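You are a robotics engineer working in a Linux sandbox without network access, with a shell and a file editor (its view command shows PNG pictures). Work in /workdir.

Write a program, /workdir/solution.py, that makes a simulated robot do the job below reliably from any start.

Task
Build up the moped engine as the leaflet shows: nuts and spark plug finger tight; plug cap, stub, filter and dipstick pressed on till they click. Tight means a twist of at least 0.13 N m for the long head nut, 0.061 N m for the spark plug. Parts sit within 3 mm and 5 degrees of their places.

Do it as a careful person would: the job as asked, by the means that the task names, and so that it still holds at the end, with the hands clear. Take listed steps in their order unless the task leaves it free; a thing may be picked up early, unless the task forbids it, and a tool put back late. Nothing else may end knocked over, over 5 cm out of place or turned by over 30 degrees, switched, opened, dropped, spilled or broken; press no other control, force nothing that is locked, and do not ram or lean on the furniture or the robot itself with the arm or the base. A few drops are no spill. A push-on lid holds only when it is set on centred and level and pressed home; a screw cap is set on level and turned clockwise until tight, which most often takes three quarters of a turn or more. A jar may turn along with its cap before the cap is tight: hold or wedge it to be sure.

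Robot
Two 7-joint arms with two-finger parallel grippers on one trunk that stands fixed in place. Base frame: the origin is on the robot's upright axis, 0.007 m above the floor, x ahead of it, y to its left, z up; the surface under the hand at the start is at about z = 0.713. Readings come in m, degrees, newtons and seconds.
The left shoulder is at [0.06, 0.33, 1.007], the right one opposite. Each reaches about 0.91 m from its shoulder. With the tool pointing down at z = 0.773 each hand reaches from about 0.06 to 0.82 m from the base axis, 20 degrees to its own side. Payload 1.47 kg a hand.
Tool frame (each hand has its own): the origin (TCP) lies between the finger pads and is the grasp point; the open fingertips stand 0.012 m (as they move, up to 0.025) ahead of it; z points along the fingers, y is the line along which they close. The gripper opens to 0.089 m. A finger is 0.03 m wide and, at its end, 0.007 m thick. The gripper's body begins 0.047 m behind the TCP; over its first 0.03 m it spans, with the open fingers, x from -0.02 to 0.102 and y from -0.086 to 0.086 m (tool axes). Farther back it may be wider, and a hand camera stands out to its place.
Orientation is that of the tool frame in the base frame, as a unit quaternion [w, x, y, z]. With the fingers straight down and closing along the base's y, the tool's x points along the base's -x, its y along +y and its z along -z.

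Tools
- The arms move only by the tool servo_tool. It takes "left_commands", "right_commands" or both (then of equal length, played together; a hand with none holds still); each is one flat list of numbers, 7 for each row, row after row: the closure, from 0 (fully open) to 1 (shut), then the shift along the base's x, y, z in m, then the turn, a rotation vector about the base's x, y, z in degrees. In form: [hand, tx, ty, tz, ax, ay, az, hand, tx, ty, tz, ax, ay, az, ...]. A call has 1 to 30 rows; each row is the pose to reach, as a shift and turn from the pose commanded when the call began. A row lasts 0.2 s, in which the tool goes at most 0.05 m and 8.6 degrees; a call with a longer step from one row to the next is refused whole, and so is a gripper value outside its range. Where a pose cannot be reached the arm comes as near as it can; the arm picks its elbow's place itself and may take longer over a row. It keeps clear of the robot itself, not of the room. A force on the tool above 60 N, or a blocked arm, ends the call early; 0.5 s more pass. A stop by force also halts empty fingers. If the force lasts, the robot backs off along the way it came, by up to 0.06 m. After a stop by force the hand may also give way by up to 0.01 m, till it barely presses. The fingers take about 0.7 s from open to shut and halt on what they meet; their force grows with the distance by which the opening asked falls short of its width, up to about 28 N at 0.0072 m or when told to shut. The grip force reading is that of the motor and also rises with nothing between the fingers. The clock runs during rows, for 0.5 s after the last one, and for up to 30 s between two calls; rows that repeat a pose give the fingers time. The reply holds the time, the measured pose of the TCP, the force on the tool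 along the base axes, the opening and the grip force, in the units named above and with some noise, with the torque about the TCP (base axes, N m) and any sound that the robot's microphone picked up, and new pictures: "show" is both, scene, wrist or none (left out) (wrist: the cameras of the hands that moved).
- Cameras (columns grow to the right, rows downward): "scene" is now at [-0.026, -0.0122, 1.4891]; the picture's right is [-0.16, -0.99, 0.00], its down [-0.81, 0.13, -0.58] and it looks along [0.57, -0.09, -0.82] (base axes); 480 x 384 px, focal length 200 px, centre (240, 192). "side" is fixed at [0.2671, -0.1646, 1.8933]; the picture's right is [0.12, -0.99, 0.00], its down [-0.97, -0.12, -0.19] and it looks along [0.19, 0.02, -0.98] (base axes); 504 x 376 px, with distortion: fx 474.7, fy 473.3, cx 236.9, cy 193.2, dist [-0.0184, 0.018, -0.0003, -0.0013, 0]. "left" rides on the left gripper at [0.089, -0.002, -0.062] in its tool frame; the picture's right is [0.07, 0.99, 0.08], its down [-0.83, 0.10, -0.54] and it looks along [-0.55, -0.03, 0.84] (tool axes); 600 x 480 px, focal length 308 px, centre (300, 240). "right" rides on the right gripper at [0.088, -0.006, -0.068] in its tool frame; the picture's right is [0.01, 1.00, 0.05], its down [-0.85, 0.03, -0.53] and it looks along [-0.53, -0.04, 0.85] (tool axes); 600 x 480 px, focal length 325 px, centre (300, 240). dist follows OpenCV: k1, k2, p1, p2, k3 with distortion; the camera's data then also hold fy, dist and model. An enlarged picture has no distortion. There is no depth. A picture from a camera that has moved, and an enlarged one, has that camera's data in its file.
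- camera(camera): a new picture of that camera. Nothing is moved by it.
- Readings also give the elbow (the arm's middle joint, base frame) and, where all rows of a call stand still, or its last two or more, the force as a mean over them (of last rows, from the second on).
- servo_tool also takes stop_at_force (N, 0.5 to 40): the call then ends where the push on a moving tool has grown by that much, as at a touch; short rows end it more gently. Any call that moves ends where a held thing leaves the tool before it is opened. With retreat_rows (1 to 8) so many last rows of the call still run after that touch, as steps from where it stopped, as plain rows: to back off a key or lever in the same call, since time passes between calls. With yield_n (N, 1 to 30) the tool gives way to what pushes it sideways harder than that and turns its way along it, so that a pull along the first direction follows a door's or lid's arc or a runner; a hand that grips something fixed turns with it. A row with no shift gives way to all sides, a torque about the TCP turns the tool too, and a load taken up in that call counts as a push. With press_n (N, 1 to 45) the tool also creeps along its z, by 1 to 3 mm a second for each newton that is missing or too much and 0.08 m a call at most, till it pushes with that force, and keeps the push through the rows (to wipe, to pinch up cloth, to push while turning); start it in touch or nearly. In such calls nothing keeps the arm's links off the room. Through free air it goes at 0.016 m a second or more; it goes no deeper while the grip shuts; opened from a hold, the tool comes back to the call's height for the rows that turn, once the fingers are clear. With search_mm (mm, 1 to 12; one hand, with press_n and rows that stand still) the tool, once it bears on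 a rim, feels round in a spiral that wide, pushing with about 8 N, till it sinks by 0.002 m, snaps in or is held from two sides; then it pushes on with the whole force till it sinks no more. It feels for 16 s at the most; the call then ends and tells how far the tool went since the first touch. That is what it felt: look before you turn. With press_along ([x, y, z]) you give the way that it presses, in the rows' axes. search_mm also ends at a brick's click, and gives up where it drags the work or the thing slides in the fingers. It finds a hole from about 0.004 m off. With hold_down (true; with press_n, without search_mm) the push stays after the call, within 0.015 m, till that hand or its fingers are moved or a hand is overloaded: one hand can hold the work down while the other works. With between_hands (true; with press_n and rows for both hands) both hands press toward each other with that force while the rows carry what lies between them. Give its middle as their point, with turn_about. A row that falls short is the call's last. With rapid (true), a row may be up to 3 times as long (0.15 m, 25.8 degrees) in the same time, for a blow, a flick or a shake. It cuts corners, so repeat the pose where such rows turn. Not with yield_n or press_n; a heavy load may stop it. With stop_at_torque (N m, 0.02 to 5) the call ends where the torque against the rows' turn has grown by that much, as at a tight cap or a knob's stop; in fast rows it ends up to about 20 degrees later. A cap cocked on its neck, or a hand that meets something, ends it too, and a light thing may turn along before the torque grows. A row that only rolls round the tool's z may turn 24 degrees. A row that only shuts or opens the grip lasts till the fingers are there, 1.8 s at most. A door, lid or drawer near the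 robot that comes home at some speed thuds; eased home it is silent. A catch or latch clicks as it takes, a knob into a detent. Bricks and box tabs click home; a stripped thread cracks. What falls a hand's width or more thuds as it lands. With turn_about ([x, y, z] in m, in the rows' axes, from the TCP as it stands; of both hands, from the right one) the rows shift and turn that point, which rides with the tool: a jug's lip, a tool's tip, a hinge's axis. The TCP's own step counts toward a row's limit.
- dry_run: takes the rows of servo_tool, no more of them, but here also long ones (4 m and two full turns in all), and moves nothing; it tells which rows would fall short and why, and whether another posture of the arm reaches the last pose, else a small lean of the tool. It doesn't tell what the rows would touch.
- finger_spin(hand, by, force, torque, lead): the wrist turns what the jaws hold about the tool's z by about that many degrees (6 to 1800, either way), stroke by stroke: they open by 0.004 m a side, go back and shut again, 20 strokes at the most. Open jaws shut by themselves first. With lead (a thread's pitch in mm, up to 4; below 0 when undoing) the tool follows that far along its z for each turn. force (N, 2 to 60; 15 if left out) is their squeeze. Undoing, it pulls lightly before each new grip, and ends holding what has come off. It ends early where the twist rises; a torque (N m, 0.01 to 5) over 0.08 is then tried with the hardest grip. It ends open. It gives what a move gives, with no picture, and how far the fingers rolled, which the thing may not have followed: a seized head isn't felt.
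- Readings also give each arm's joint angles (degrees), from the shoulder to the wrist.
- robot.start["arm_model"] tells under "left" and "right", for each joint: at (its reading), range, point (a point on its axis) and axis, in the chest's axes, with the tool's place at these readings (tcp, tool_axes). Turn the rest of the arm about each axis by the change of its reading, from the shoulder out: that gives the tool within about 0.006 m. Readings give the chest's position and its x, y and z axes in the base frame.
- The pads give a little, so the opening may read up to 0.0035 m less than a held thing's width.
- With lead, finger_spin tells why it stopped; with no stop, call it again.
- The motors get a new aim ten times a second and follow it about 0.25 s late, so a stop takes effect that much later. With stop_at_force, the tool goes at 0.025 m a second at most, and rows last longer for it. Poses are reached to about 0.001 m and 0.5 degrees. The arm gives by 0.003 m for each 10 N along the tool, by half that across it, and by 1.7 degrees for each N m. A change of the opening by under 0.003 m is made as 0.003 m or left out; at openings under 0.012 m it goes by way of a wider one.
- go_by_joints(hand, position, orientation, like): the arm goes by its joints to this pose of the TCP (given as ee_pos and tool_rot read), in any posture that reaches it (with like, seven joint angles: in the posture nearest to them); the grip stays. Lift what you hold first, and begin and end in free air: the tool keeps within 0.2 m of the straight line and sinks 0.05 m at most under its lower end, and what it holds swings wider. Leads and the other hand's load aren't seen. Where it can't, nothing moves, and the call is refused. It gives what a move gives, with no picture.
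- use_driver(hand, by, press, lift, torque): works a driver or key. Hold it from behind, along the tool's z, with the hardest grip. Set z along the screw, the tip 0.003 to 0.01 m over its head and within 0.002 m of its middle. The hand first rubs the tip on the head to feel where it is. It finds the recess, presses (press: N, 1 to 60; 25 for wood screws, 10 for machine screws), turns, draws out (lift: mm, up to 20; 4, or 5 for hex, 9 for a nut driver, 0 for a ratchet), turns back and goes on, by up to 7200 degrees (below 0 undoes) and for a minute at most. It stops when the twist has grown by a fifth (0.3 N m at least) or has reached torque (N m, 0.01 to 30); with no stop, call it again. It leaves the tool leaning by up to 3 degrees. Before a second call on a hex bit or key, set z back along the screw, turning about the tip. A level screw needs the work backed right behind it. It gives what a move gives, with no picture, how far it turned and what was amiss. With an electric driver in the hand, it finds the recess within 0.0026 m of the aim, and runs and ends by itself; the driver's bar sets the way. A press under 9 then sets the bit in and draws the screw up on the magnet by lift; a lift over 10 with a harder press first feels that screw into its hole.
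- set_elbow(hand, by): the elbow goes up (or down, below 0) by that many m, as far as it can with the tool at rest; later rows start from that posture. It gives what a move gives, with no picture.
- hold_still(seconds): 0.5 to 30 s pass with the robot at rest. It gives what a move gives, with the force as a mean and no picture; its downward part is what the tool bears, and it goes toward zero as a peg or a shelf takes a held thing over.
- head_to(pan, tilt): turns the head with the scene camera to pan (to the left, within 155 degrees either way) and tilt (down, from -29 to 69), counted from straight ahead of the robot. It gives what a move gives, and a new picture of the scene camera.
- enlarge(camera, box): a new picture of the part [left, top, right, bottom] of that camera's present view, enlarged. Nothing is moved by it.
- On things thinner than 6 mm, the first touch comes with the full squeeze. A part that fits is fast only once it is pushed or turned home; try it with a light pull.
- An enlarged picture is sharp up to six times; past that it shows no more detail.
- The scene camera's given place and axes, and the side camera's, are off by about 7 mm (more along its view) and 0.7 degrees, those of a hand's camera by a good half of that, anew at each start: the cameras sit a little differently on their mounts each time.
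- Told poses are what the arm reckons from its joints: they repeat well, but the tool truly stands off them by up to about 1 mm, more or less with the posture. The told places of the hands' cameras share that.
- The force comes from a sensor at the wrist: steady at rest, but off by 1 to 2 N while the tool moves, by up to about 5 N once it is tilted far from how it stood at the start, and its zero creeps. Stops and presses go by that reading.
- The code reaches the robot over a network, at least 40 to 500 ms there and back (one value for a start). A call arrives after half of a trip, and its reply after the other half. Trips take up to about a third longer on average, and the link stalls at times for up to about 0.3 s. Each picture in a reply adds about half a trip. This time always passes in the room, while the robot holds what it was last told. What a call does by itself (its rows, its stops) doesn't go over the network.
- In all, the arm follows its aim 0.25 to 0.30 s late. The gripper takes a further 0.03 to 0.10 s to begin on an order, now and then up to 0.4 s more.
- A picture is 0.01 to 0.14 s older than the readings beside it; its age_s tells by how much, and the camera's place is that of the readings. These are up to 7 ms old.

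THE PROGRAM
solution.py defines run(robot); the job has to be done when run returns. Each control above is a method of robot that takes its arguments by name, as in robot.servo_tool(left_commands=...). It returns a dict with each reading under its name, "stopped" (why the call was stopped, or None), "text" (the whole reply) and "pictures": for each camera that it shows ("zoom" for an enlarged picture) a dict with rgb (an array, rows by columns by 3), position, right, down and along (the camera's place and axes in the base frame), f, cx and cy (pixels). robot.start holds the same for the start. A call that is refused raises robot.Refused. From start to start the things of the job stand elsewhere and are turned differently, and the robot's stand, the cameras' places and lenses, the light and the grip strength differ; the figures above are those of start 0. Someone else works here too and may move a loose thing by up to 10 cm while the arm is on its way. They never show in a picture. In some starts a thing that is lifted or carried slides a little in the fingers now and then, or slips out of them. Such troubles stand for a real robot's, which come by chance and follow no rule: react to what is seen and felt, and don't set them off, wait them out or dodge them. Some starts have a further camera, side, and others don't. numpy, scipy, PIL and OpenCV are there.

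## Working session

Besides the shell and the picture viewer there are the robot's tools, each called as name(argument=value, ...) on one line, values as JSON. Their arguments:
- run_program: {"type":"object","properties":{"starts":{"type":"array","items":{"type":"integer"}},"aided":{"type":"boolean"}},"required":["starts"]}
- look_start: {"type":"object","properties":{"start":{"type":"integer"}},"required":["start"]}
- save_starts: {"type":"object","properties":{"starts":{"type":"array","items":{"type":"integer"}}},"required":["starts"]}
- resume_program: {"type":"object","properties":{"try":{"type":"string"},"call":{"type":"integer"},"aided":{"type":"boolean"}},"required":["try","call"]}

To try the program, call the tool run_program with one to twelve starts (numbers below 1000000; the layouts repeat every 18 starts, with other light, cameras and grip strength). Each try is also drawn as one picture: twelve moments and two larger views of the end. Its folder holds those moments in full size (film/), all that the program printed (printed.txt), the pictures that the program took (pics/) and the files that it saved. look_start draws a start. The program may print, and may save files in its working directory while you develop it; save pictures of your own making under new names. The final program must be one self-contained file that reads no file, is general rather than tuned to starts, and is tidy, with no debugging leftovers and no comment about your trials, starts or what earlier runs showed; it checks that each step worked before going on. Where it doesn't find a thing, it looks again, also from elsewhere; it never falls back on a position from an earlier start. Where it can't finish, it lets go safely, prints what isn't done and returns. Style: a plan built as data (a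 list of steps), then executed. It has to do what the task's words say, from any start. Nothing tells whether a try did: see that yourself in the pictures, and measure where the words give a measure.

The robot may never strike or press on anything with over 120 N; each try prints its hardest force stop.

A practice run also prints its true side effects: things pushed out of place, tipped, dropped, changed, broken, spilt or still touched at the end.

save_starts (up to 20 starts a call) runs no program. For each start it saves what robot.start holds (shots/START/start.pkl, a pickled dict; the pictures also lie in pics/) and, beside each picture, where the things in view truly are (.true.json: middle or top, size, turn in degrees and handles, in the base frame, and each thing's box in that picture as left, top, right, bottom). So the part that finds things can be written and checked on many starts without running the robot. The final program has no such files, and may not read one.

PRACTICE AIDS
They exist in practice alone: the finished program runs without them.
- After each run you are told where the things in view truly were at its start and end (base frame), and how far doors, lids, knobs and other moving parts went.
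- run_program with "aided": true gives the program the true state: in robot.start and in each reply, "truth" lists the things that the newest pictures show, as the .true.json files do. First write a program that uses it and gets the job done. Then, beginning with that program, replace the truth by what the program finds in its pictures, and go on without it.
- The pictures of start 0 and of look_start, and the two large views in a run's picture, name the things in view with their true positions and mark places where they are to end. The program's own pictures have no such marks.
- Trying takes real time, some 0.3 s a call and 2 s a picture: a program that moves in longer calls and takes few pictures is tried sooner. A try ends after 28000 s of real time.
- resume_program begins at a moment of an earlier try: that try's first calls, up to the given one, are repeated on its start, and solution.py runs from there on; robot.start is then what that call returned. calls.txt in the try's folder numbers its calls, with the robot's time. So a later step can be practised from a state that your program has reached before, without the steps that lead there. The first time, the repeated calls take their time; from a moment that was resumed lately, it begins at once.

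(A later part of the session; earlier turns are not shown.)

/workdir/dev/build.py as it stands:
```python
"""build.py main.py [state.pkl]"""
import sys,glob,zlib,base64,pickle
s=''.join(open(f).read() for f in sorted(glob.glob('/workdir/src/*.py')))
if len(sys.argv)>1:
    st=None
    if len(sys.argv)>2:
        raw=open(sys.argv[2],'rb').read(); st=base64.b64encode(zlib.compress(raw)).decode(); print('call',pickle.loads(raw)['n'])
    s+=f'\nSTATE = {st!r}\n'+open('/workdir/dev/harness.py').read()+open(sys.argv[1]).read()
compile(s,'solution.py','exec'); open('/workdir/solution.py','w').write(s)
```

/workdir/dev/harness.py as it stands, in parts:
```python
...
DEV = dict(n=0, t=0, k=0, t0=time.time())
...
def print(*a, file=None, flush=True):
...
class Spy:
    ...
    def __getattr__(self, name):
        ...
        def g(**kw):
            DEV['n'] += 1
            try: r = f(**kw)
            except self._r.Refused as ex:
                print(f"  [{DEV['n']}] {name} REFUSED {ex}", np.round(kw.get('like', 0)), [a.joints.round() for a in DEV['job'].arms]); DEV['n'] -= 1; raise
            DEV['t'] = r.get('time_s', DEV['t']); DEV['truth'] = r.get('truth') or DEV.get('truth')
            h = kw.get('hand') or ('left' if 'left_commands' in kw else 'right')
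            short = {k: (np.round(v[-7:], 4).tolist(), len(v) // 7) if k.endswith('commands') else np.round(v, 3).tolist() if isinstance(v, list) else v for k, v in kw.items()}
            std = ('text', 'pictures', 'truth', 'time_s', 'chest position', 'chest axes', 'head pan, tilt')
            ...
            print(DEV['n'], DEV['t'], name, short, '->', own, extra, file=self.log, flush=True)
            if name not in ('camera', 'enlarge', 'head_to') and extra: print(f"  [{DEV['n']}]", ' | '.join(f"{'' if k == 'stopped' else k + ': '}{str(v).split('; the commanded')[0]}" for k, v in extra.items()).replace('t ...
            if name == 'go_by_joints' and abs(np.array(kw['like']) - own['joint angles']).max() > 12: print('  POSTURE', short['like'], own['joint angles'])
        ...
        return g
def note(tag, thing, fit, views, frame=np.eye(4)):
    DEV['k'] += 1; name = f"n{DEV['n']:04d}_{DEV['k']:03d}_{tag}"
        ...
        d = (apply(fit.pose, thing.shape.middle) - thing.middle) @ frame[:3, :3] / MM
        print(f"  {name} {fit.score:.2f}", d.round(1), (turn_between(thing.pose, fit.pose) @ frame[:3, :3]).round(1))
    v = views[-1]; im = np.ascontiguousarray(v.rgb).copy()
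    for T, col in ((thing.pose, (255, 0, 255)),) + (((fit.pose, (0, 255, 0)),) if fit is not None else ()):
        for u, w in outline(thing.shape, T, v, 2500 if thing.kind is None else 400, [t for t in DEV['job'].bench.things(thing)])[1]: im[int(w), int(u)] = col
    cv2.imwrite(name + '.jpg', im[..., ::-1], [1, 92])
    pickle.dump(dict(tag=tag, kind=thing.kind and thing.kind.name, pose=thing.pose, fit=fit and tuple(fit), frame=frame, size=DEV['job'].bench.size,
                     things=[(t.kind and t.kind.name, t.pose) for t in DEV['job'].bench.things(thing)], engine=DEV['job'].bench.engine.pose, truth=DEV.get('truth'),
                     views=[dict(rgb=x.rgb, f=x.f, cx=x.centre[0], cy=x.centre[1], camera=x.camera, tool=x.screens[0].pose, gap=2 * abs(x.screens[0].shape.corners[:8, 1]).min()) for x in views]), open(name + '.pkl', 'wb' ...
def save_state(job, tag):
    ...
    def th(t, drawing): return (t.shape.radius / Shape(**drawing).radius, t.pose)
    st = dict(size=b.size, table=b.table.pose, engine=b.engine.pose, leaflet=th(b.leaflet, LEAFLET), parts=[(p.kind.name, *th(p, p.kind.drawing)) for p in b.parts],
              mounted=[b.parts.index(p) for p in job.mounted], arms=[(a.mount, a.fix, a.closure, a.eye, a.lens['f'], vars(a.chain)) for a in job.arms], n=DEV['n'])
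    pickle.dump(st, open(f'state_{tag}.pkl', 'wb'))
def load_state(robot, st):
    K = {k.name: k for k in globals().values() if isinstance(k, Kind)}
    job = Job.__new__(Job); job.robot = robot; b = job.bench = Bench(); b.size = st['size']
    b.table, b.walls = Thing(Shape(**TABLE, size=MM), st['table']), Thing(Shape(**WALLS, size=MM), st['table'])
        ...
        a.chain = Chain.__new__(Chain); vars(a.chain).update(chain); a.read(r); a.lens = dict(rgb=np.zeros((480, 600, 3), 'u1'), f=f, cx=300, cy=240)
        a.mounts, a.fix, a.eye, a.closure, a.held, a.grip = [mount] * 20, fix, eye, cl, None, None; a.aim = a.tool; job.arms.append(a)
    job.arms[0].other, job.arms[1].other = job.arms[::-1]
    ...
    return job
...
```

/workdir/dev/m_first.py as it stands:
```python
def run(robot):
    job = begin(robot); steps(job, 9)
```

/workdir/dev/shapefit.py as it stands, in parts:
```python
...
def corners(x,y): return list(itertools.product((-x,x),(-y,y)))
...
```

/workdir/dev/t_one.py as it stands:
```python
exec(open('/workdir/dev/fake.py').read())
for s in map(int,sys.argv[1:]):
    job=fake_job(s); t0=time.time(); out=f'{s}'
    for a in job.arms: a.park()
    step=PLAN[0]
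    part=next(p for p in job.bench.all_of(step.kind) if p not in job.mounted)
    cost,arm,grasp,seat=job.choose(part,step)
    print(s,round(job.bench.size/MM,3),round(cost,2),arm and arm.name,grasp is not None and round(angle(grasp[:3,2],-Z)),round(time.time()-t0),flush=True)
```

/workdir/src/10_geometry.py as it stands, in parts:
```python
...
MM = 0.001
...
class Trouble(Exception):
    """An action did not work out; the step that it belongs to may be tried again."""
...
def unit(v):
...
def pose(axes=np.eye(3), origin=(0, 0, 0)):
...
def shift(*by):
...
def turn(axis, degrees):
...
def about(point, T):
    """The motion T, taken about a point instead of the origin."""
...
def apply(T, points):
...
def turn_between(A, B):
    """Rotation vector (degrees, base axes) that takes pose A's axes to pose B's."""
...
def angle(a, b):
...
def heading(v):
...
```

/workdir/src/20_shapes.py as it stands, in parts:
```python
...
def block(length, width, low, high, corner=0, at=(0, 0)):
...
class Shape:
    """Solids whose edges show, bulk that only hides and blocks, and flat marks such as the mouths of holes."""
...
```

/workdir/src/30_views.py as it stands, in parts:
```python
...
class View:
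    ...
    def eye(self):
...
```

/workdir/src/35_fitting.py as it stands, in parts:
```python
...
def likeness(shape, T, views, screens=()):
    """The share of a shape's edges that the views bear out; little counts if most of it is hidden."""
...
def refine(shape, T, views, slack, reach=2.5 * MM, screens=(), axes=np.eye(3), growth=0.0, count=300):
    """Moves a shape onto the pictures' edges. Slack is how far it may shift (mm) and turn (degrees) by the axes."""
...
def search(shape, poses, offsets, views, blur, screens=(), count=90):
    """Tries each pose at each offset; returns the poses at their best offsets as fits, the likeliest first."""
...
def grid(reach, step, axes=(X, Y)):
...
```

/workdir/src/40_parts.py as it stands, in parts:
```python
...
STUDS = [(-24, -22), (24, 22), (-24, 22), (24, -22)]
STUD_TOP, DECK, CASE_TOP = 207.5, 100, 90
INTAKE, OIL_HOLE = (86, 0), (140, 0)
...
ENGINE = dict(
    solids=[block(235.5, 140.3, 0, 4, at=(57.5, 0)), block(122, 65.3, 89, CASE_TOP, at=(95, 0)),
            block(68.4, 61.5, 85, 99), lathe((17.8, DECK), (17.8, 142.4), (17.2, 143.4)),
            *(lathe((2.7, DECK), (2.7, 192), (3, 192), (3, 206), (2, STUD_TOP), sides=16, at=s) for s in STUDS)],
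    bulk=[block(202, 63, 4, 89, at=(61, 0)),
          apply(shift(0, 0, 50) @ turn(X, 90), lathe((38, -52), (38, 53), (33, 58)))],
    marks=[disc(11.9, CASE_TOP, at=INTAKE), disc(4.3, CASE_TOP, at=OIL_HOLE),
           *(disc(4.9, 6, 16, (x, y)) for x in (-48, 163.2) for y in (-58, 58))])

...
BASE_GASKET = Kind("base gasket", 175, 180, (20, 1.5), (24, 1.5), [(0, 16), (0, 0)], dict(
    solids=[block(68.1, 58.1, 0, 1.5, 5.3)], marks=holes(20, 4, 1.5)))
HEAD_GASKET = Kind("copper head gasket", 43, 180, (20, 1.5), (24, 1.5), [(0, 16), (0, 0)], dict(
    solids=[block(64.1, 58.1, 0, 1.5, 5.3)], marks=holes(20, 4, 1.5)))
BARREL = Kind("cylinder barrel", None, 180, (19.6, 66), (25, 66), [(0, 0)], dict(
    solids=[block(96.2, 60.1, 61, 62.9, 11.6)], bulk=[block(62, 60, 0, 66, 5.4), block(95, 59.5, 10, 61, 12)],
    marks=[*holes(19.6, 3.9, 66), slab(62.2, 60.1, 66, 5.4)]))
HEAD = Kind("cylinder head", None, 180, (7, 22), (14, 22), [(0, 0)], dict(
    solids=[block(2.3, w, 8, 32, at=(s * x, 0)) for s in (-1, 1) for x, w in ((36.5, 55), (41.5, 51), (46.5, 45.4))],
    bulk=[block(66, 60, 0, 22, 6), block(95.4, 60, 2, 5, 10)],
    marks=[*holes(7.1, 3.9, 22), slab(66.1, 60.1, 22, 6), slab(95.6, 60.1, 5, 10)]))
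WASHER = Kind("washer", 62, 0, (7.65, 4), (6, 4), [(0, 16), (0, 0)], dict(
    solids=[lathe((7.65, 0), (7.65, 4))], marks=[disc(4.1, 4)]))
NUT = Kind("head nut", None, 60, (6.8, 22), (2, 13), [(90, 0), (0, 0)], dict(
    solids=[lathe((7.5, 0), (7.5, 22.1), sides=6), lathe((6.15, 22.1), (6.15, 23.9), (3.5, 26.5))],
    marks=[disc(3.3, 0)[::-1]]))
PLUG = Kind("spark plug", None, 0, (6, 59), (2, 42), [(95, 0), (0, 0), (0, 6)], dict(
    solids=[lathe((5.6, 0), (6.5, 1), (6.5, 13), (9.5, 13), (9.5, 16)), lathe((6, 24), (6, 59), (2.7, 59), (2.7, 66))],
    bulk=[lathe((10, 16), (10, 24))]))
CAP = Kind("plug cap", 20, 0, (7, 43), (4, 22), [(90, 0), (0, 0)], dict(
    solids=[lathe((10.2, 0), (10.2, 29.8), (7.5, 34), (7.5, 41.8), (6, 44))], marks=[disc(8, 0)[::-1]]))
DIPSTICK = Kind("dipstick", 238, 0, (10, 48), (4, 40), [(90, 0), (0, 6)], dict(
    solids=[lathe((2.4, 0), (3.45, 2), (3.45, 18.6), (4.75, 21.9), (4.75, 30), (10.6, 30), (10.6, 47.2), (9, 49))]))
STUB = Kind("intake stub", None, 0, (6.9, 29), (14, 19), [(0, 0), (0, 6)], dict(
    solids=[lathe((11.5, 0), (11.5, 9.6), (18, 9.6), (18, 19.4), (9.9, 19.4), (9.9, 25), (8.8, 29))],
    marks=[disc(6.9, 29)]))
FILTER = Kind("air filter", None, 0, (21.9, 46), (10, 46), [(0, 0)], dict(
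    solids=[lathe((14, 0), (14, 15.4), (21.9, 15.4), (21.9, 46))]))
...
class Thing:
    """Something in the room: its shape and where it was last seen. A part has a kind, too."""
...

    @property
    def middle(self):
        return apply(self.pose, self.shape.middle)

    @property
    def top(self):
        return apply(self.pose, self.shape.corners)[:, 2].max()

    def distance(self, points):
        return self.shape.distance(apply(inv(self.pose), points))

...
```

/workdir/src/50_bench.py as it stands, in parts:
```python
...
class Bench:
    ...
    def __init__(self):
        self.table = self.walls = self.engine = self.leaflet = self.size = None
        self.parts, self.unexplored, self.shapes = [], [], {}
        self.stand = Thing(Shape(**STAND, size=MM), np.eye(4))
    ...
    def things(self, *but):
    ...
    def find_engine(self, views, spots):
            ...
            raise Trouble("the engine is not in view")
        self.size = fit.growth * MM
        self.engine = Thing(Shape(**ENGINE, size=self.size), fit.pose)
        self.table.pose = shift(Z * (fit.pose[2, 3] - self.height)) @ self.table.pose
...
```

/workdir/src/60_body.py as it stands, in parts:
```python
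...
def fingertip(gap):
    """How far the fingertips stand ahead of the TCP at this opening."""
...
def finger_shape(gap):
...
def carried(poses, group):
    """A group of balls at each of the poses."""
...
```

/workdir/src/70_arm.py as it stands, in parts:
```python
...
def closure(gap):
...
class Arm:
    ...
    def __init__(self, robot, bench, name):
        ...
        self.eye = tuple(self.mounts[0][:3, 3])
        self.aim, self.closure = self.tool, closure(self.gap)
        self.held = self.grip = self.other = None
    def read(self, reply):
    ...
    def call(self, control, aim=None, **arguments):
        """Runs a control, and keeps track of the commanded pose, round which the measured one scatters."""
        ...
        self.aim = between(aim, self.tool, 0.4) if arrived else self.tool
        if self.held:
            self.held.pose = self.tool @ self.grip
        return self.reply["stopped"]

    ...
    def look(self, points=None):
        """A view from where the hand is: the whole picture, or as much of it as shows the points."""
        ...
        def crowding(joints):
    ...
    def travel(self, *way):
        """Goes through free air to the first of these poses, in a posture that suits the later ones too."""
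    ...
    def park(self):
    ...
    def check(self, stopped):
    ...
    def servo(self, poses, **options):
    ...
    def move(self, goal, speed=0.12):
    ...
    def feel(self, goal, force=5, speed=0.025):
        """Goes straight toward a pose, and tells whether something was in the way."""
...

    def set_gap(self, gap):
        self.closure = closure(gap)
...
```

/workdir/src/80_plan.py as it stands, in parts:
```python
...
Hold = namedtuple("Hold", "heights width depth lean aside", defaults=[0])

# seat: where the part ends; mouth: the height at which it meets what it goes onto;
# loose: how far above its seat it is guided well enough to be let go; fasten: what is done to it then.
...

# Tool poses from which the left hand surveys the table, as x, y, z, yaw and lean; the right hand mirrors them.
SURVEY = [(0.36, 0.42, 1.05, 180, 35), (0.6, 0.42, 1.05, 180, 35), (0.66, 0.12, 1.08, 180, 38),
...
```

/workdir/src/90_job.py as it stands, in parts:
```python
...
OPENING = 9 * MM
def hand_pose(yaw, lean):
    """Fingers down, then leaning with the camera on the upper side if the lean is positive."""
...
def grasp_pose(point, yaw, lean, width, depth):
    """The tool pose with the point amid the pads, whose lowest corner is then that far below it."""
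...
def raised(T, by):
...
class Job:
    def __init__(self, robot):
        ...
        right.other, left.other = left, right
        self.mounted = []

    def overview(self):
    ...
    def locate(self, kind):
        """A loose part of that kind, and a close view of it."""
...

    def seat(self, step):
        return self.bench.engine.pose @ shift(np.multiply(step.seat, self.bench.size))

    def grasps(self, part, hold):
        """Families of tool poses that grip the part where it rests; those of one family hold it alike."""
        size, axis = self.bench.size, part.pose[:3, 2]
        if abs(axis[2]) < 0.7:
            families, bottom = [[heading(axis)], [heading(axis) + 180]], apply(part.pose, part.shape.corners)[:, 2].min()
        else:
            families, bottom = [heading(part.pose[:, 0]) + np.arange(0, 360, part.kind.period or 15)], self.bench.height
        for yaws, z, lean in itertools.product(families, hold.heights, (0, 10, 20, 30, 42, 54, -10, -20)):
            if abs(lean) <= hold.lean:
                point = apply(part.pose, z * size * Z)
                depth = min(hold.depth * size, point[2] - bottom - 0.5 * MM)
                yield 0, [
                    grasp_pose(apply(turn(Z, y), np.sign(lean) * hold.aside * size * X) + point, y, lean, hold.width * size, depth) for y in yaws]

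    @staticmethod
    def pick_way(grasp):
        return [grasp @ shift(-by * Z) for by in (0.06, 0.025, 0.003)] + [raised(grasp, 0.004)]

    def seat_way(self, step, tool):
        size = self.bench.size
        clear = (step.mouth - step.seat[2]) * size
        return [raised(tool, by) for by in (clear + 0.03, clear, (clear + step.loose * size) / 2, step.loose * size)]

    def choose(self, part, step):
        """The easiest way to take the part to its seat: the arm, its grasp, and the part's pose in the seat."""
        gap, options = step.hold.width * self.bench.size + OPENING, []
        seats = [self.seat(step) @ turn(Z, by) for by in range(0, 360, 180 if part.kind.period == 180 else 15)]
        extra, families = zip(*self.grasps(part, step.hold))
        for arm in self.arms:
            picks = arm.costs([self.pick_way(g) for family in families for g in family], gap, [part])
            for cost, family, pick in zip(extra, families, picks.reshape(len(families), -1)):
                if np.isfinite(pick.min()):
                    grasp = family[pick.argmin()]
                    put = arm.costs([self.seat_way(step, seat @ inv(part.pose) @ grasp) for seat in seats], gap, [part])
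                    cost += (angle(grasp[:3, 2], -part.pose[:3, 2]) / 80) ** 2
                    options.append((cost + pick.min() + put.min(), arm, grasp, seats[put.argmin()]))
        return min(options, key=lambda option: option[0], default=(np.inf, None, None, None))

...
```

```bash
cd /workdir && python3 - <<'E'
p='src/40_parts.py'; s=open(p).read()
s=s.replace("block(235.5, 140.3, 0, 4","block(235, 140, 0, 4").replace("(-48, 163.2)","(-48, 163)")
open(p,'w').write(s)

p='src/50_bench.py'; s=open(p).read()
s=s.replace("self.parts, self.unexplored, self.shapes = [], [], {}","self.parts, self.mounted, self.unexplored, self.shapes = [], [], [], {}")
s=s.replace("self.engine = self.leaflet = self.size = None","self.engine = self.surveyed = self.leaflet = self.size = None")
s=s.replace("self.size = fit.growth * MM\n","self.size, self.surveyed = fit.growth * MM, fit.pose\n")
s=s.rstrip('\n')+'''

    def sight_engine(self, view):
        """Corrects the place of the engine, with all that is on it, to where a hand sees it from close by."""
        drawing = {key: list(group) for key, group in ENGINE.items()}
        for part in self.mounted:
            inside = inv(self.engine.pose) @ part.pose
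            for key, group in part.kind.drawing.items():
                drawing[key] += [apply(inside, solid * self.size) / self.size for solid in group]
        shape, screens = Shape(**drawing, size=self.size), self.things(self.engine, *self.mounted)
        fit = search(shape, [self.surveyed], grid(4 * MM, 0.8 * MM, (X, Y, Z)), [view], 0.5 * MM, screens, 2000)[0]
        fit = refine(shape, fit.pose, [view], (1, 1, 1, 0, 0, 0.1), MM, screens, count=4000)
        note("engine", Thing(shape, self.surveyed), fit, [view], screens=screens)
        if fit.score > 0.25:
            change = fit.pose @ inv(self.engine.pose)
            for thing in (self.engine, *self.mounted):
                thing.pose = change @ thing.pose


'''
open(p,'w').write(s)

p='src/70_arm.py'; s=open(p).read()
s=s.replace('''    def set_gap(''','''    def bear_down(self, force, rows, **options):
        """Creeps downward till the hand pushes with that force."""
        stopped = self.servo([self.aim] * rows, press_n=force, press_along=[0, 0, -1], **options)
        self.check(stopped if "left the tool" in str(stopped) else None)

    def set_gap(''')
s=s.replace('''        if self.held:
            self.held.pose = self.tool @ self.grip
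''','''        self.clicks += str(self.reply.get("heard")).count("click")
        if self.held:
            self.held.pose = self.tool @ self.grip
''').replace("self.aim, self.closure = self.tool, closure(self.gap)","self.aim, self.closure, self.clicks = self.tool, closure(self.gap), 0")
open(p,'w').write(s)

p='src/80_plan.py'; s=open(p).read()
a=s.index("# seat: where"); b=s.index("# Tool poses from")
s=s[:a]+'''# A part is screwed with the fingertips at that height on it, on a thread of that pitch, up to that twist (N m).
Screw = namedtuple("Screw", "height pitch torque")

# A part is pressed on its top, which lies at that height, till it clicks.
Press = namedtuple("Press", "height")

# seat: where the part ends; mouth: the height at which it meets what it goes onto;
# loose: how far above its seat it is guided well enough to be let go; push: the force (N) that may be used
# to get it there; fasten: what is done to it then.
Step = namedtuple("Step", "kind hold seat mouth loose push fasten", defaults=[None])

PLAN = [
    Step(BASE_GASKET, Hold([0.75], 58, 5, 54, 13), (0, 0, DECK), STUD_TOP, 8, 25),
    Step(BARREL, Hold([58], 60, 8, 30), (0, 0, 101.5), STUD_TOP, 2, 25),
    Step(HEAD_GASKET, Hold([0.75], 58, 4, 20), (0, 0, 167.5), STUD_TOP, 9, 8),
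    Step(HEAD, Hold([14], 60, 7, 30), (0, 0, 169), STUD_TOP, 3, 15),
    *(Step(WASHER, Hold([2], 15.3, 2, 10), (*stud, 191), STUD_TOP, 12, 8) for stud in STUDS),
    *(Step(NUT, Hold([16, 20], 15, 7, 55), (*stud, 195), STUD_TOP, 8, 8, Screw(11, 1, 0.2)) for stud in STUDS),
    Step(PLUG, Hold([48, 54], 12, 7, 55), (0, 0, 178), 191, 8, 8, Screw(46, 1.25, 0.12)),
    Step(CAP, Hold([18, 24], 20.4, 9, 55), (0, 0, 215), 244, 10, 8, Press(44)),
    Step(DIPSTICK, Hold([40, 46], 21.2, 8, 55), (*OIL_HOLE, 60), CASE_TOP, 10, 8, Press(49)),
    Step(STUB, Hold([16], 36, 4, 20), (*INTAKE, 80.4), CASE_TOP, 5, 8, Press(29)),
    Step(FILTER, Hold([34], 43.8, 9, 30), (*INTAKE, 99.8), 109.4, 5, 8, Press(46)),
]

'''+s[b:]
open(p,'w').write(s)

p='src/90_job.py'; s=open(p).read()
s=s.replace("        self.mounted = []\n","        self.last = right\n").replace("self.mounted","bench.mounted")
a=s.index("    def seat(self")
s=s[:a]+'''    def seat(self, step):
        return self.bench.engine.pose @ shift(np.multiply(step.seat, self.bench.size))

    def height(self, part, step):
        """How far the part is above its seat, in mm of the nominal size."""
        return (part.pose - self.seat(step))[2, 3] / self.bench.size

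    def grasps(self, part, hold):
        """Families of tool poses that grip the part where it rests; those of one family hold it alike."""
        size, axis = self.bench.size, part.pose[:3, 2]
        if abs(axis[2]) < 0.7:
            families = [[heading(axis)], [heading(axis) + 180]]
        else:
            families = [heading(part.pose[:, 0]) + np.arange(0, 360, part.kind.period or 15)]
        floor = self.bench.height if part.kind.period == 180 else part.bottom
        for yaws, z, lean in itertools.product(families, hold.heights, (0, 10, 20, 30, 42, 54, -10, -20)):
            if abs(lean) <= hold.lean:
                point, aside = apply(part.pose, z * size * Z), np.sign(lean) * hold.aside * size * X
                depth = min(hold.depth * size, point[2] - floor - 0.5 * MM)
                yield [grasp_pose(point + apply(turn(Z, y), aside), y, lean, hold.width * size, depth) for y in yaws]

    @staticmethod
    def pick_way(grasp):
        return [grasp @ shift(-by * Z) for by in (0.06, 0.025, 0.003)] + [raised(grasp, 0.004)]

    def seat_way(self, step, tool):
        """The way to a tool pose that holds the part in its seat; it begins where the camera sees past the part."""
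        size = self.bench.size
        clear, loose = (step.mouth - step.seat[2]) * size, step.loose * size
        away = unit(np.maximum(tool[:3, :3] @ (-0.85, 0, -0.53), (-1, -1, 0)))
        way = [raised(tool, by) for by in (clear + 0.02, clear, (clear + loose) / 2, loose)]
        return [shift(away * np.ptp(self.bench.shape(step.kind).corners[:, 0])) @ way[0], *way]

    def choose(self, part, step):
        """The easiest way to take the part to its seat: the arm, its grasp, and the part's turn in the seat."""
        gap, options = step.hold.width * self.bench.size + OPENING, []
        turns = [turn(Z, by) for by in range(0, 360, 180 if part.kind.period == 180 else 15)]
        families = list(self.grasps(part, step.hold))
        for arm in self.arms:
            picks = arm.costs([self.pick_way(g) for family in families for g in family], gap, [part])
            for family, pick in zip(families, picks.reshape(len(families), -1)):
                if np.isfinite(pick.min()):
                    grasp = family[pick.argmin()]
                    tools = self.seat(step) @ turns @ inv(part.pose) @ grasp
                    put = arm.costs([self.seat_way(step, tool) for tool in tools], gap, [part])
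                    lean = angle(grasp[:3, 2], -part.pose[:3, 2]) ** 2 + angle(grasp[:3, 2], -Z) ** 2 / 2
                    options.append((lean / 80 ** 2 + pick.min() + put.min(), arm, grasp, turns[put.argmin()]))
        return min(options, key=lambda option: option[0], default=(np.inf, None, None, None))

    def pick(self, arm, part, grasp, hold, view):
        bench, width = self.bench, hold.width * self.bench.size
        arm.other.park()
        arm.set_gap(width + OPENING)
        arm.travel(*self.pick_way(grasp))
        views = [view, arm.look(part.middle + grid(*[part.shape.radius + 0.005] * 2))]
        fit = refine(part.shape, part.pose, views, (3, 3, 1, 0, 0, 5), screens=bench.things(part))
        note("hover", part, fit, views)
        if likeness(part.shape, fit.pose, views[1:], bench.things(part)) < 0.35:
            raise Trouble(f"the {part.kind.name} has been moved")
        grasp, part.pose = fit.pose @ inv(part.pose) @ grasp, fit.pose
        arm.move(grasp @ shift(-0.03 * Z))
        if arm.feel(raised(grasp, 3 * MM), 4):
            arm.move(grasp @ shift(-0.06 * Z))
            raise Trouble(f"something is in the way to the {part.kind.name}")
        reach = (fingertip(width + OPENING) - fingertip(width)) * grasp[2, 2]
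        low = Thing(finger_shape(width), grasp).bottom - part.bottom
        if arm.feel(raised(grasp, -reach - 3 * MM if 0 < low < MM else 0), 3, 0.008):
            arm.move(raised(arm.tool, reach + 0.5 * MM))
        arm.set_gap(0)
        print("  gripped", round(arm.gap / bench.size, 1), ((arm.tool - grasp)[:3, 3] / MM).round(1))
        if abs(arm.gap - width) > 4 * MM:
            arm.set_gap(width + OPENING)
            arm.move(raised(arm.tool, 0.05))
            raise Trouble(f"the fingers missed the {part.kind.name}")
        arm.held, arm.grip = part, inv(arm.tool) @ part.pose
        arm.grip[1, 3] -= apply(arm.grip, hold.heights[0] * bench.size * Z)[1]
        arm.move(raised(arm.tool, 0.03), 0.06)

    def measure_grip(self, arm):
        """Sees how the part sits in the fingers, and tells whether it has slid."""
        part, axes = arm.held, arm.tool[:3, :3]
        view = arm.look(part.middle + grid(*[0.7 * part.shape.radius + 5 * MM] * 2, (X, Y, Z)))
        screens, pads = self.bench.things(part), apply(arm.tool, (fingertip(arm.gap) - 5 * MM) * Z)
        poses = [about(pads, turn(axes[:, 1], by)) @ part.pose for by in range(-21, 22, 3)]
        slid = search(part.shape, poses, grid(10 * MM, 0.8 * MM, axes.T[::2]), [view], 0.4 * MM, screens, 200)[0]
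        kept, slid = (refine(part.shape, T, [view], (1, 0.3, 1, 1, 3, 1), 1.5 * MM, screens, axes)
                      for T in (part.pose, slid.pose))
        fit = slid if slid.score > kept.score + 0.04 else kept
        note("grip", part, fit, [view], arm.tool)
        moved = norm(apply(fit.pose - part.pose, part.shape.corners), axis=1).max()
        arm.grip, part.pose = inv(arm.tool) @ fit.pose, fit.pose
        return moved > 2 * MM

    def insert(self, arm, step, turned):
        """Brings the held part over its seat, feels it onto what guides it, and slides it down."""
        bench, part = self.bench, arm.held
        clear = step.mouth - step.seat[2]

        def tool(height=0):
            return raised(self.seat(step) @ turned @ inv(arm.grip), height * bench.size)

        def report(tag):
            print("  " + tag, ((part.pose - self.seat(step))[:3, 3] / bench.size).round(1))

        arm.travel(*self.seat_way(step, tool()))
        for attempt in range(5):
            self.measure_grip(arm)
            bench.sight_engine(arm.look(apply(self.seat(step), grid(0.05, 0.05) + clear * bench.size * Z)))
            heights = np.arange(step.loose, -4, -0.5)
            hand = np.r_[arm.hand(arm.gap), arm.hand(arm.gap + OPENING)]
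            free = bench.crowding(carried(np.array([tool(h) for h in heights]), hand), [part]).max(1) < 0.85
            lowest = heights[max(np.cumprod(free).sum() - 1, 0)]
            arm.move(tool(clear + 18))
            arm.feel(tool(clear + 3), 4)
            touched = arm.feel(tool(lowest), 4, 0.012)
            report(f"low {lowest} felt")
            if touched and self.height(part, step) > clear - 4 and not self.measure_grip(arm):
                arm.bear_down(8, 2, search_mm=3)
                report("searched")
            if not touched or self.height(part, step) < clear - 3:
                if touched and (step.push > 8 or self.height(part, step) > step.loose):
                    arm.feel(tool(lowest), step.push, 0.012)
                    report("pushed")
                note("in", part, None, [arm.look(part.middle + grid(0.04, 0.04))])
                arm.held = None
                arm.set_gap(arm.gap + OPENING)
                arm.move(tool(clear + 30), 0.08)
                return
            arm.move(tool(clear + 20))
            arm.move(self.seat_way(step, tool())[0])
        raise Trouble(f"the {part.kind.name} does not go on")

    def check_on_seat(self, arm, part, step):
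        """Sees where on the way to its seat the part is."""
        bench = self.bench
        view = arm.look(part.middle + grid(0.05, 0.05))
        bench.sight_engine(view)
        seat, screens = self.seat(step), bench.things(part)
        poses = [seat @ turn(Z, by) for by in (range(0, 60, 6) if part.kind.period == 60 else [0])]
        heights = np.arange(-12, step.mouth - step.seat[2], 0.5)[:, None] * bench.size * Z
        fit = search(part.shape, poses, heights, [view], 0.6 * MM, screens, 200)[0]
        fit = refine(part.shape, fit.pose, [view], (0.1, 0.1, 2, 0.5, 0.5, 3), 1.5 * MM, screens)
        part.pose = seat
        note("after", part, fit, [view])
        part.pose = fit.pose

    def come_over(self, part, step, gap):
        """Takes a hand upright over the part. Returns the arm and the tool pose in which it fastens the part."""
        def tool(yaw):
            return shift(apply(part.pose, step.fasten.height * self.bench.size * Z) + fingertip(gap) * Z) @ hand_pose(yaw, 0)

        yaws = range(0, 360, 30)
        ways = [[raised(tool(yaw), by) for by in (0.04, 0.004)] for yaw in yaws]
        costs = np.array([arm.costs(ways, gap, [part]) for arm in self.arms])
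        which, k = np.unravel_index(costs.argmin(), costs.shape)
        arm = self.arms[which]
        arm.other.park()
        arm.travel(*ways[k])
        arm.set_gap(gap)
        self.check_on_seat(arm, part, step)
        return arm, tool(yaws[k])

    def screw(self, part, step):
        arm, tool = self.come_over(part, step, step.hold.width * self.bench.size + OPENING)
        arm.move(raised(tool, 0.025))
        arm.feel(tool)
        for _ in range(5):
            if arm.call("finger_spin", hand=arm.name, by=1800, lead=step.fasten.pitch, torque=step.fasten.torque):
                break
        print("  spun", ((arm.tool - tool)[:3, 3] / MM).round(1))
        arm.closure = closure(arm.gap)
        arm.move(raised(arm.tool, 0.04), 0.08)
        return arm

    def press(self, part, step):
        arm, tool = self.come_over(part, step, 4 * MM)
        arm.move(raised(tool, 0.01))
        arm.feel(raised(tool, -0.02), 4, 0.012)
        for force in (10, 20, 30, 45):
            arm.bear_down(force, 8)
            print("  pressed", force, ((arm.tool - tool)[:3, 3] / MM).round(1), arm.force)
        arm.move(raised(arm.tool, 0.04), 0.08)
        return arm

    def do(self, step):
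        for attempt in range(3):
            try:
                part, view = self.locate(step.kind)
                cost, arm, grasp, turned = self.choose(part, step)
                if np.isinf(cost):
                    raise Trouble("no grasp")
                print("  plan", round(cost, 2), arm.name, round(angle(grasp[:3, 2], -Z)))
                self.pick(arm, part, grasp, step.hold, view)
                self.insert(arm, step, turned)
                if step.fasten:
                    arm = {Screw: self.screw, Press: self.press}[type(step.fasten)](part, step)
                self.check_on_seat(arm, part, step)
                self.bench.mounted.append(part)
                return
            except Trouble as trouble:
                print("  TROUBLE", trouble)
                for arm in self.arms:
                    if arm.held and isinstance(trouble, Slipped):
                        self.last = arm
                        self.bench.parts.remove(arm.held)
                        arm.held = None
                    elif arm.held:
                        raise
        raise Trouble("gave up")


'''
open(p,'w').write(s)

p='src/40_parts.py'; s=open(p).read()
s=s.replace('''    def distance(self, points):
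        return self.shape''','''    @property
    def bottom(self):
        return apply(self.pose, self.shape.corners)[:, 2].min()

    def distance(self, points):
        return self.shape''')
open(p,'w').write(s)

p='dev/harness.py'; s=open(p).read()
s=s.replace("frame=np.eye(4)):","frame=np.eye(4), screens=None):").replace("[t for t in DEV['job'].bench.things(thing)])","DEV['job'].bench.things(thing) if screens is None else screens)").replace("job.mounted","job.bench.mounted").replace("a.aim = a.tool;","a.aim = a.tool; a.clicks = 0;")
s=s.replace("engine=b.engine.pose, leaflet","engine=b.engine.pose, surveyed=b.surveyed, leaflet").replace("b.size = st['size']","b.size = st['size']; b.surveyed = st.get('surveyed', st['engine'])")
s=s.replace("truth=DEV.get('truth'),","truth=DEV.get('truth'), mounted=[(t.kind.name, t.pose) for t in DEV['job'].bench.mounted],")
s=s.replace('''.replace('stopped in ', ''), own.get('wrist_force'))''','''.replace('stopped in ', '').replace('it sank and bears again, or is held from two sides', 'SANK').replace(f'the {h} tool went since the first touch', 'went').replace('the twist at the wrist rose to the torque asked for', 'TIGHT'))''')
s=s.replace("(turn_between(thing.pose, fit.pose) @ frame[:3, :3]).round(1))","(turn_between(thing.pose, fit.pose) @ frame[:3, :3]).round(1) if tag == 'grip' else round(angle(fit.pose[:3, 2], Z), 1) if tag == 'after' else '')")
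open(p,'w').write(s)
E
sed -i 's/job.mounted/job.bench.mounted/g' dev/t_plan.py dev/t_one.py; printf 'def run(robot):\n    job = begin(robot); steps(job)\n' > dev/m_first.py; python3 dev/build.py dev/m_first.py; time bash dev/par.sh dev/t_plan.py
```

```text
18 park1 park1 gas:l.7 bar:r.1 gas:r.1 hea:l.2 was:r.1 was:r.1 was:r.2 was:r.1 nut:r2.0 nut:l1.6 nut:r.8 nut:r1.5 plu:r1.0 cap:l.9 dip:r.8 stu:r1.0 fil:r.3 37
19 park1 park1 gas:l1.1 bar:l.2 gas:l.2 hea:l.1 was:r.3 was:r.4 was:r.2 was:r.4 nut:r.8 nut:r.8 nut:r1.3 nut:r1.2 plu:r1.4 cap:l1.6 dip:r.7 stu:-- fil:r.4 41
20 park1 park1 gas:l.7 bar:l.1 gas:l.3 hea:l.1 was:r.2 was:r.2 was:r.4 was:l.1 nut:l.9 nut:r1.1 nut:r.8 nut:r1.1 plu:l1.6 cap:r1.1 dip:r.9 stu:-- fil:r.4 46
21 park1 park1 gas:l.8 bar:l.1 gas:l.3 hea:l.1 was:l.3 was:l.2 was:l.1 was:l.1 nut:l1.2 nut:-- nut:l.8 nut:l1.0 plu:r1.2 cap:l.7 dip:l1.3 stu:r1.0 fil:r.4 44
22 park1 park1 gas:r.8 bar:l.1 gas:l.1 hea:l.1 was:l.1 was:l.2 was:l.2 was:l.1 nut:r2.0 nut:r1.8 nut:r.9 nut:r.8 plu:r1.0 cap:r1.1 dip:r1.0 stu:-- fil:l.5 27
23 park1 park1 gas:l.7 bar:l.1 gas:l.2 hea:l.1 was:l.2 was:r.3 was:l.1 was:l.1 nut:l.8 nut:l.9 nut:r1.5 nut:r.9 plu:r1.5 cap:r.9 dip:r.7 stu:-- fil:l.3 41
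24 park1 park1 gas:l.7 bar:l.1 gas:l.2 hea:l.1 was:l.2 was:l.1 was:l.1 was:l.1 nut:l1.4 nut:l.7 nut:-- nut:r.9 plu:l1.8 cap:r.9 dip:r.7 stu:r.7 fil:r.3 32
25 park1 park2 gas:l.9 bar:l.7 gas:r.2 hea:l.2 was:r.2 was:r.2 was:r.2 was:r.2 nut:r.8 nut:-- nut:r1.9 nut:l.7 plu:r1.0 cap:l2.8 dip:r1.5 stu:r1.0 fil:r.3 30
26 park1 park1 gas:l.7 bar:l.1 gas:l.2 hea:l.1 was:l.2 was:l.1 was:l.1 was:l.1 nut:l1.1 nut:r1.3 nut:r.9 nut:r1.0 plu:l1.2 cap:r1.2 dip:r.8 stu:l1.3 fil:r.3 45
27 park1 park1 gas:r.7 bar:r.4 gas:r.3 hea:l.3 was:l.2 was:l.4 was:l.3 was:l.2 nut:r1.7 nut:r1.7 nut:l.2 nut:r.9 plu:r1.0 cap:r1.6 dip:r1.4 stu:-- fil:r.4 27
28 park1 park2 gas:l1.0 bar:l.3 gas:l.3 hea:l.2 was:r.3 was:r.3 was:r.5 was:l.2 nut:l2.4 nut:r1.5 nut:l.9 nut:r.8 plu:r2.5 cap:l.9 dip:r.7 stu:-- fil:r.3 29
29 park1 park1 gas:l.9 bar:l.1 gas:l.1 hea:l.1 was:r.2 was:r.2 was:r.2 was:r.1 nut:r.7 nut:r1.1 nut:l2.3 nut:r.9 plu:l.9 cap:r.8 dip:r1.3 stu:-- fil:l.4 43
30 park1 park1 gas:l.7 bar:l.1 gas:l.2 hea:l.1 was:r.2 was:l.1 was:l.2 was:l.1 nut:r1.1 nut:r1.6 nut:r1.7 nut:r.9 plu:r.9 cap:r.8 dip:r.7 stu:-- fil:l.4 34
31 park1 park1 gas:l.7 bar:l.2 gas:l.2 hea:l.1 was:r.2 was:l.2 was:l.1 was:r.2 nut:l1.2 nut:-- nut:r.8 nut:r.8 plu:r1.3 cap:r.9 dip:r.8 stu:r1.0 fil:r.4 33
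32 park1 park1 gas:l.7 bar:l.2 gas:l.2 hea:l.1 was:r.2 was:r.2 was:r.3 was:l.1 nut:l.7 nut:r.8 nut:l1.3 nut:l.8 plu:r2.2 cap:r.7 dip:r.8 stu:-- fil:r.4 37
33 park1 park1 gas:l.8 bar:l.1 gas:r.1 hea:l.1 was:r.1 was:r.1 was:r.1 was:r.1 nut:l.8 nut:r1.0 nut:r.8 nut:r.8 plu:r.9 cap:r.7 dip:r.7 stu:-- fil:r.4 38
34 park1 park2 gas:r.7 bar:r.1 gas:r.2 hea:l.1 was:l.1 was:l.2 was:l.1 was:l.1 nut:l1.3 nut:r1.2 nut:r.9 nut:r.9 plu:r1.2 cap:r1.3 dip:r3.0 stu:-- fil:r.3 34
35 park1 park2 gas:l.9 bar:r.1 gas:r.1 hea:l.1 was:r.3 was:r.2 was:r.2 was:r.2 nut:l1.5 nut:r1.1 nut:r1.5 nut:r.7 plu:l.1 cap:r.9 dip:r1.2 stu:-- fil:r.4 40
real	5m43.574s
user	10m54.216s
sys	0m0.672s
```

```bash
cd /workdir && python3 - <<'E'
p='src/80_plan.py'; s=open(p).read()
L=s.split('\n'); i=[k for k,l in enumerate(L) if 'Step(DIPSTICK' in l][0]; L[i],L[i+1]=L[i+1],L[i]; open(p,'w').write('\n'.join(L))
p='src/90_job.py'; s=open(p).read()
s=s.replace('''(clear + 0.02, clear, (clear + loose) / 2, loose)]
        return [shift(away * np.ptp(self.bench.shape(step.kind).corners[:, 0])) @ way[0], *way]''','''(clear + 0.025, clear, (clear + loose) / 2, loose)]
        return [shift(0.075 * away) @ way[0], *way] if step.hold.width > 50 else way''')
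open(p,'w').write(s)
E
python3 dev/build.py dev/m_first.py
```

```text
(no output)
```

run_program(starts=[18,23,33], aided=true)

```text
start 18: the program ran to its end; ended at 1352 s after 535 calls; force stops 0; side effects: eng stub is still touched; picture: runs/021_start18/film.png
truly, at the start (base frame, m): base gasket middle [0.379, 0.221, 0.729], turned 72.0 degrees; finned cylinder barrel middle [0.395, -0.002, 0.747], turned 68.0 degrees; copper head gasket middle [0.362, 0.108, 0.729], turned -100.0 degrees; cylinder head middle [0.551, 0.169, 0.73], turned 130.0 degrees; thick washer middle [0.354, -0.354, 0.732], turned -71.0 degrees; thick washer middle [0.358, -0.401, 0.732], turned -102.0 degrees; thick washer middle [0.36, -0.449, 0.732], turned -68.0 degrees; thick washer middle [0.362, -0.497, 0.732], turned -72.0 degrees; long head nut middle [0.501, -0.26, 0.72], turned 113.0 degrees; long head nut middle [0.423, -0.149, 0.72], turned -57.0 degrees; long head nut middle [0.657, -0.553, 0.72], turned -27.0 degrees; long head nut middle [0.395, -0.22, 0.72], turned -37.0 degrees; spark plug middle [0.539, -0.504, 0.722], turned 178.0 degrees; spark plug cap middle [0.346, -0.248, 0.724], turned 56.0 degrees; intake stub middle [0.69, -0.128, 0.728], turned -50.0 degrees; air filter middle [0.626, -0.27, 0.737], turned 147.0 degrees
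truly, at the end (base frame, m): base gasket middle [0.54, -0.06, 0.818], turned 88.0 degrees; finned cylinder barrel middle [0.539, -0.06, 0.853], turned 88.0 degrees; copper head gasket middle [0.539, -0.061, 0.888], turned -92.0 degrees; cylinder head middle [0.539, -0.061, 0.906], turned 88.0 degrees; thick washer middle [0.517, -0.034, 0.914], turned -101.0 degrees; thick washer middle [0.561, -0.087, 0.914], turned -121.0 degrees; thick washer middle [0.563, -0.036, 0.914], turned -99.0 degrees; thick washer middle [0.515, -0.084, 0.914], turned -57.0 degrees; long head nut middle [0.517, -0.035, 0.93], turned -130.0 degrees; long head nut middle [0.561, -0.086, 0.93], turned -25.0 degrees; long head nut middle [0.515, -0.085, 0.93], turned -15.0 degrees; long head nut middle [0.741, 0.05, 0.72], turned 180.0 degrees; spark plug middle [0.539, -0.061, 0.934], turned -49.0 degrees; spark plug cap middle [0.54, -0.06, 0.972], turned -63.0 degrees; intake stub middle [0.535, -0.15, 0.812], turned -14.0 degrees; air filter middle [0.626, -0.27, 0.737], turned 147.0 degrees

start 23: the program ran to its end; ended at 631 s after 325 calls; force stops 0; side effects: none; picture: runs/021_start23/film.png
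truly, at the start (base frame, m): base gasket middle [0.325, 0.4, 0.734], turned -88.0 degrees; finned cylinder barrel middle [0.525, 0.297, 0.749], turned 117.0 degrees; copper head gasket middle [0.353, 0.303, 0.734], turned -76.0 degrees; cylinder head middle [0.55, 0.458, 0.733], turned -18.0 degrees; thick washer middle [0.381, -0.114, 0.734], turned 120.0 degrees; thick washer middle [0.379, -0.157, 0.734], turned -90.0 degrees; thick washer middle [0.378, -0.201, 0.734], turned -82.0 degrees; thick washer middle [0.377, -0.244, 0.734], turned 70.0 degrees; long head nut middle [0.329, 0.162, 0.724], turned -172.0 degrees; long head nut middle [0.318, -0.007, 0.724], turned -134.0 degrees; long head nut middle [0.43, -0.276, 0.724], turned 137.0 degrees; long head nut middle [0.313, -0.203, 0.724], turned 50.0 degrees; spark plug middle [0.366, 0.061, 0.725], turned -144.0 degrees; spark plug cap middle [0.464, -0.314, 0.727], turned -8.0 degrees; intake stub middle [0.559, -0.33, 0.731], turned -89.0 degrees; air filter middle [0.6, 0.04, 0.739], turned 58.0 degrees
truly, at the end (base frame, m): base gasket middle [0.491, 0.165, 0.813], turned -87.0 degrees; finned cylinder barrel middle [0.49, 0.165, 0.845], turned 93.0 degrees; copper head gasket middle [0.49, 0.165, 0.876], turned -86.0 degrees; cylinder head middle [0.49, 0.165, 0.892], turned -86.0 degrees; thick washer middle [0.47, 0.142, 0.9], turned 47.0 degrees; thick washer middle [0.51, 0.189, 0.9], turned 172.0 degrees; thick washer middle [0.513, 0.144, 0.9], turned 98.0 degrees; thick washer middle [0.467, 0.187, 0.9], turned -22.0 degrees; long head nut middle [0.495, 0.185, 0.904], turned 3.0 degrees; long head nut middle [0.468, 0.187, 0.914], turned 12.0 degrees; long head nut middle [0.43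, -0.276, 0.724], turned 137.0 degrees; long head nut middle [0.497, 0.146, 0.904], turned -39.0 degrees; spark plug middle [0.366, 0.061, 0.725], turned -144.0 degrees; spark plug cap middle [0.464, -0.314, 0.727], turned -8.0 degrees; intake stub middle [0.559, -0.33, 0.731], turned -89.0 degrees; air filter middle [0.6, 0.04, 0.739], turned 58.0 degrees

start 33: the program ran to its end; ended at 1324 s after 457 calls; force stops 0; side effects: none; picture: runs/021_start33/film.png
truly, at the start (base frame, m): base gasket middle [0.356, 0.233, 0.729], turned 102.0 degrees; finned cylinder barrel middle [0.486, 0.143, 0.747], turned 137.0 degrees; copper head gasket middle [0.368, 0.143, 0.729], turned -89.0 degrees; cylinder head middle [0.61, 0.269, 0.729], turned 134.0 degrees; thick washer middle [0.373, -0.265, 0.731], turned 85.0 degrees; thick washer middle [0.359, -0.31, 0.731], turned 54.0 degrees; thick washer middle [0.348, -0.356, 0.731], turned 85.0 degrees; thick washer middle [0.334, -0.4, 0.731], turned -93.0 degrees; long head nut middle [0.634, -0.353, 0.72], turned 88.0 degrees; long head nut middle [0.348, -0.077, 0.72], turned 10.0 degrees; long head nut middle [0.343, -0.143, 0.72], turned 92.0 degrees; long head nut middle [0.282, -0.354, 0.72], turned 36.0 degrees; spark plug middle [0.263, -0.447, 0.721], turned 49.0 degrees; spark plug cap middle [0.586, -0.248, 0.723], turned -98.0 degrees; intake stub middle [0.562, -0.522, 0.728], turned 51.0 degrees; air filter middle [0.659, -0.105, 0.736], turned -117.0 degrees
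truly, at the end (base frame, m): base gasket middle [0.5, -0.032, 0.815], turned 86.0 degrees; finned cylinder barrel middle [0.499, -0.032, 0.85], turned 86.0 degrees; copper head gasket middle [0.498, -0.032, 0.884], turned -94.0 degrees; cylinder head middle [0.498, -0.032, 0.901], turned 86.0 degrees; thick washer middle [0.52, -0.058, 0.909], turned 34.0 degrees; thick washer middle [0.522, -0.009, 0.909], turned 6.0 degrees; thick washer middle [0.478, -0.007, 0.909], turned 58.0 degrees; thick washer middle [0.475, -0.055, 0.909], turned -75.0 degrees; long head nut middle [0.475, -0.055, 0.924], turned -85.0 degrees; long head nut middle [0.478, -0.007, 0.924], turned -48.0 degrees; long head nut middle [0.63, -0.507, 0.72], turned -48.0 degrees; long head nut middle [0.523, -0.009, 0.924], turned 17.0 degrees; spark plug middle [0.498, -0.032, 0.928], turned -1.0 degrees; spark plug cap middle [0.498, -0.031, 0.966], turned 161.0 degrees; intake stub middle [0.562, -0.522, 0.728], turned 51.0 degrees; air filter middle [0.659, -0.105, 0.736], turned -117.0 degrees
```

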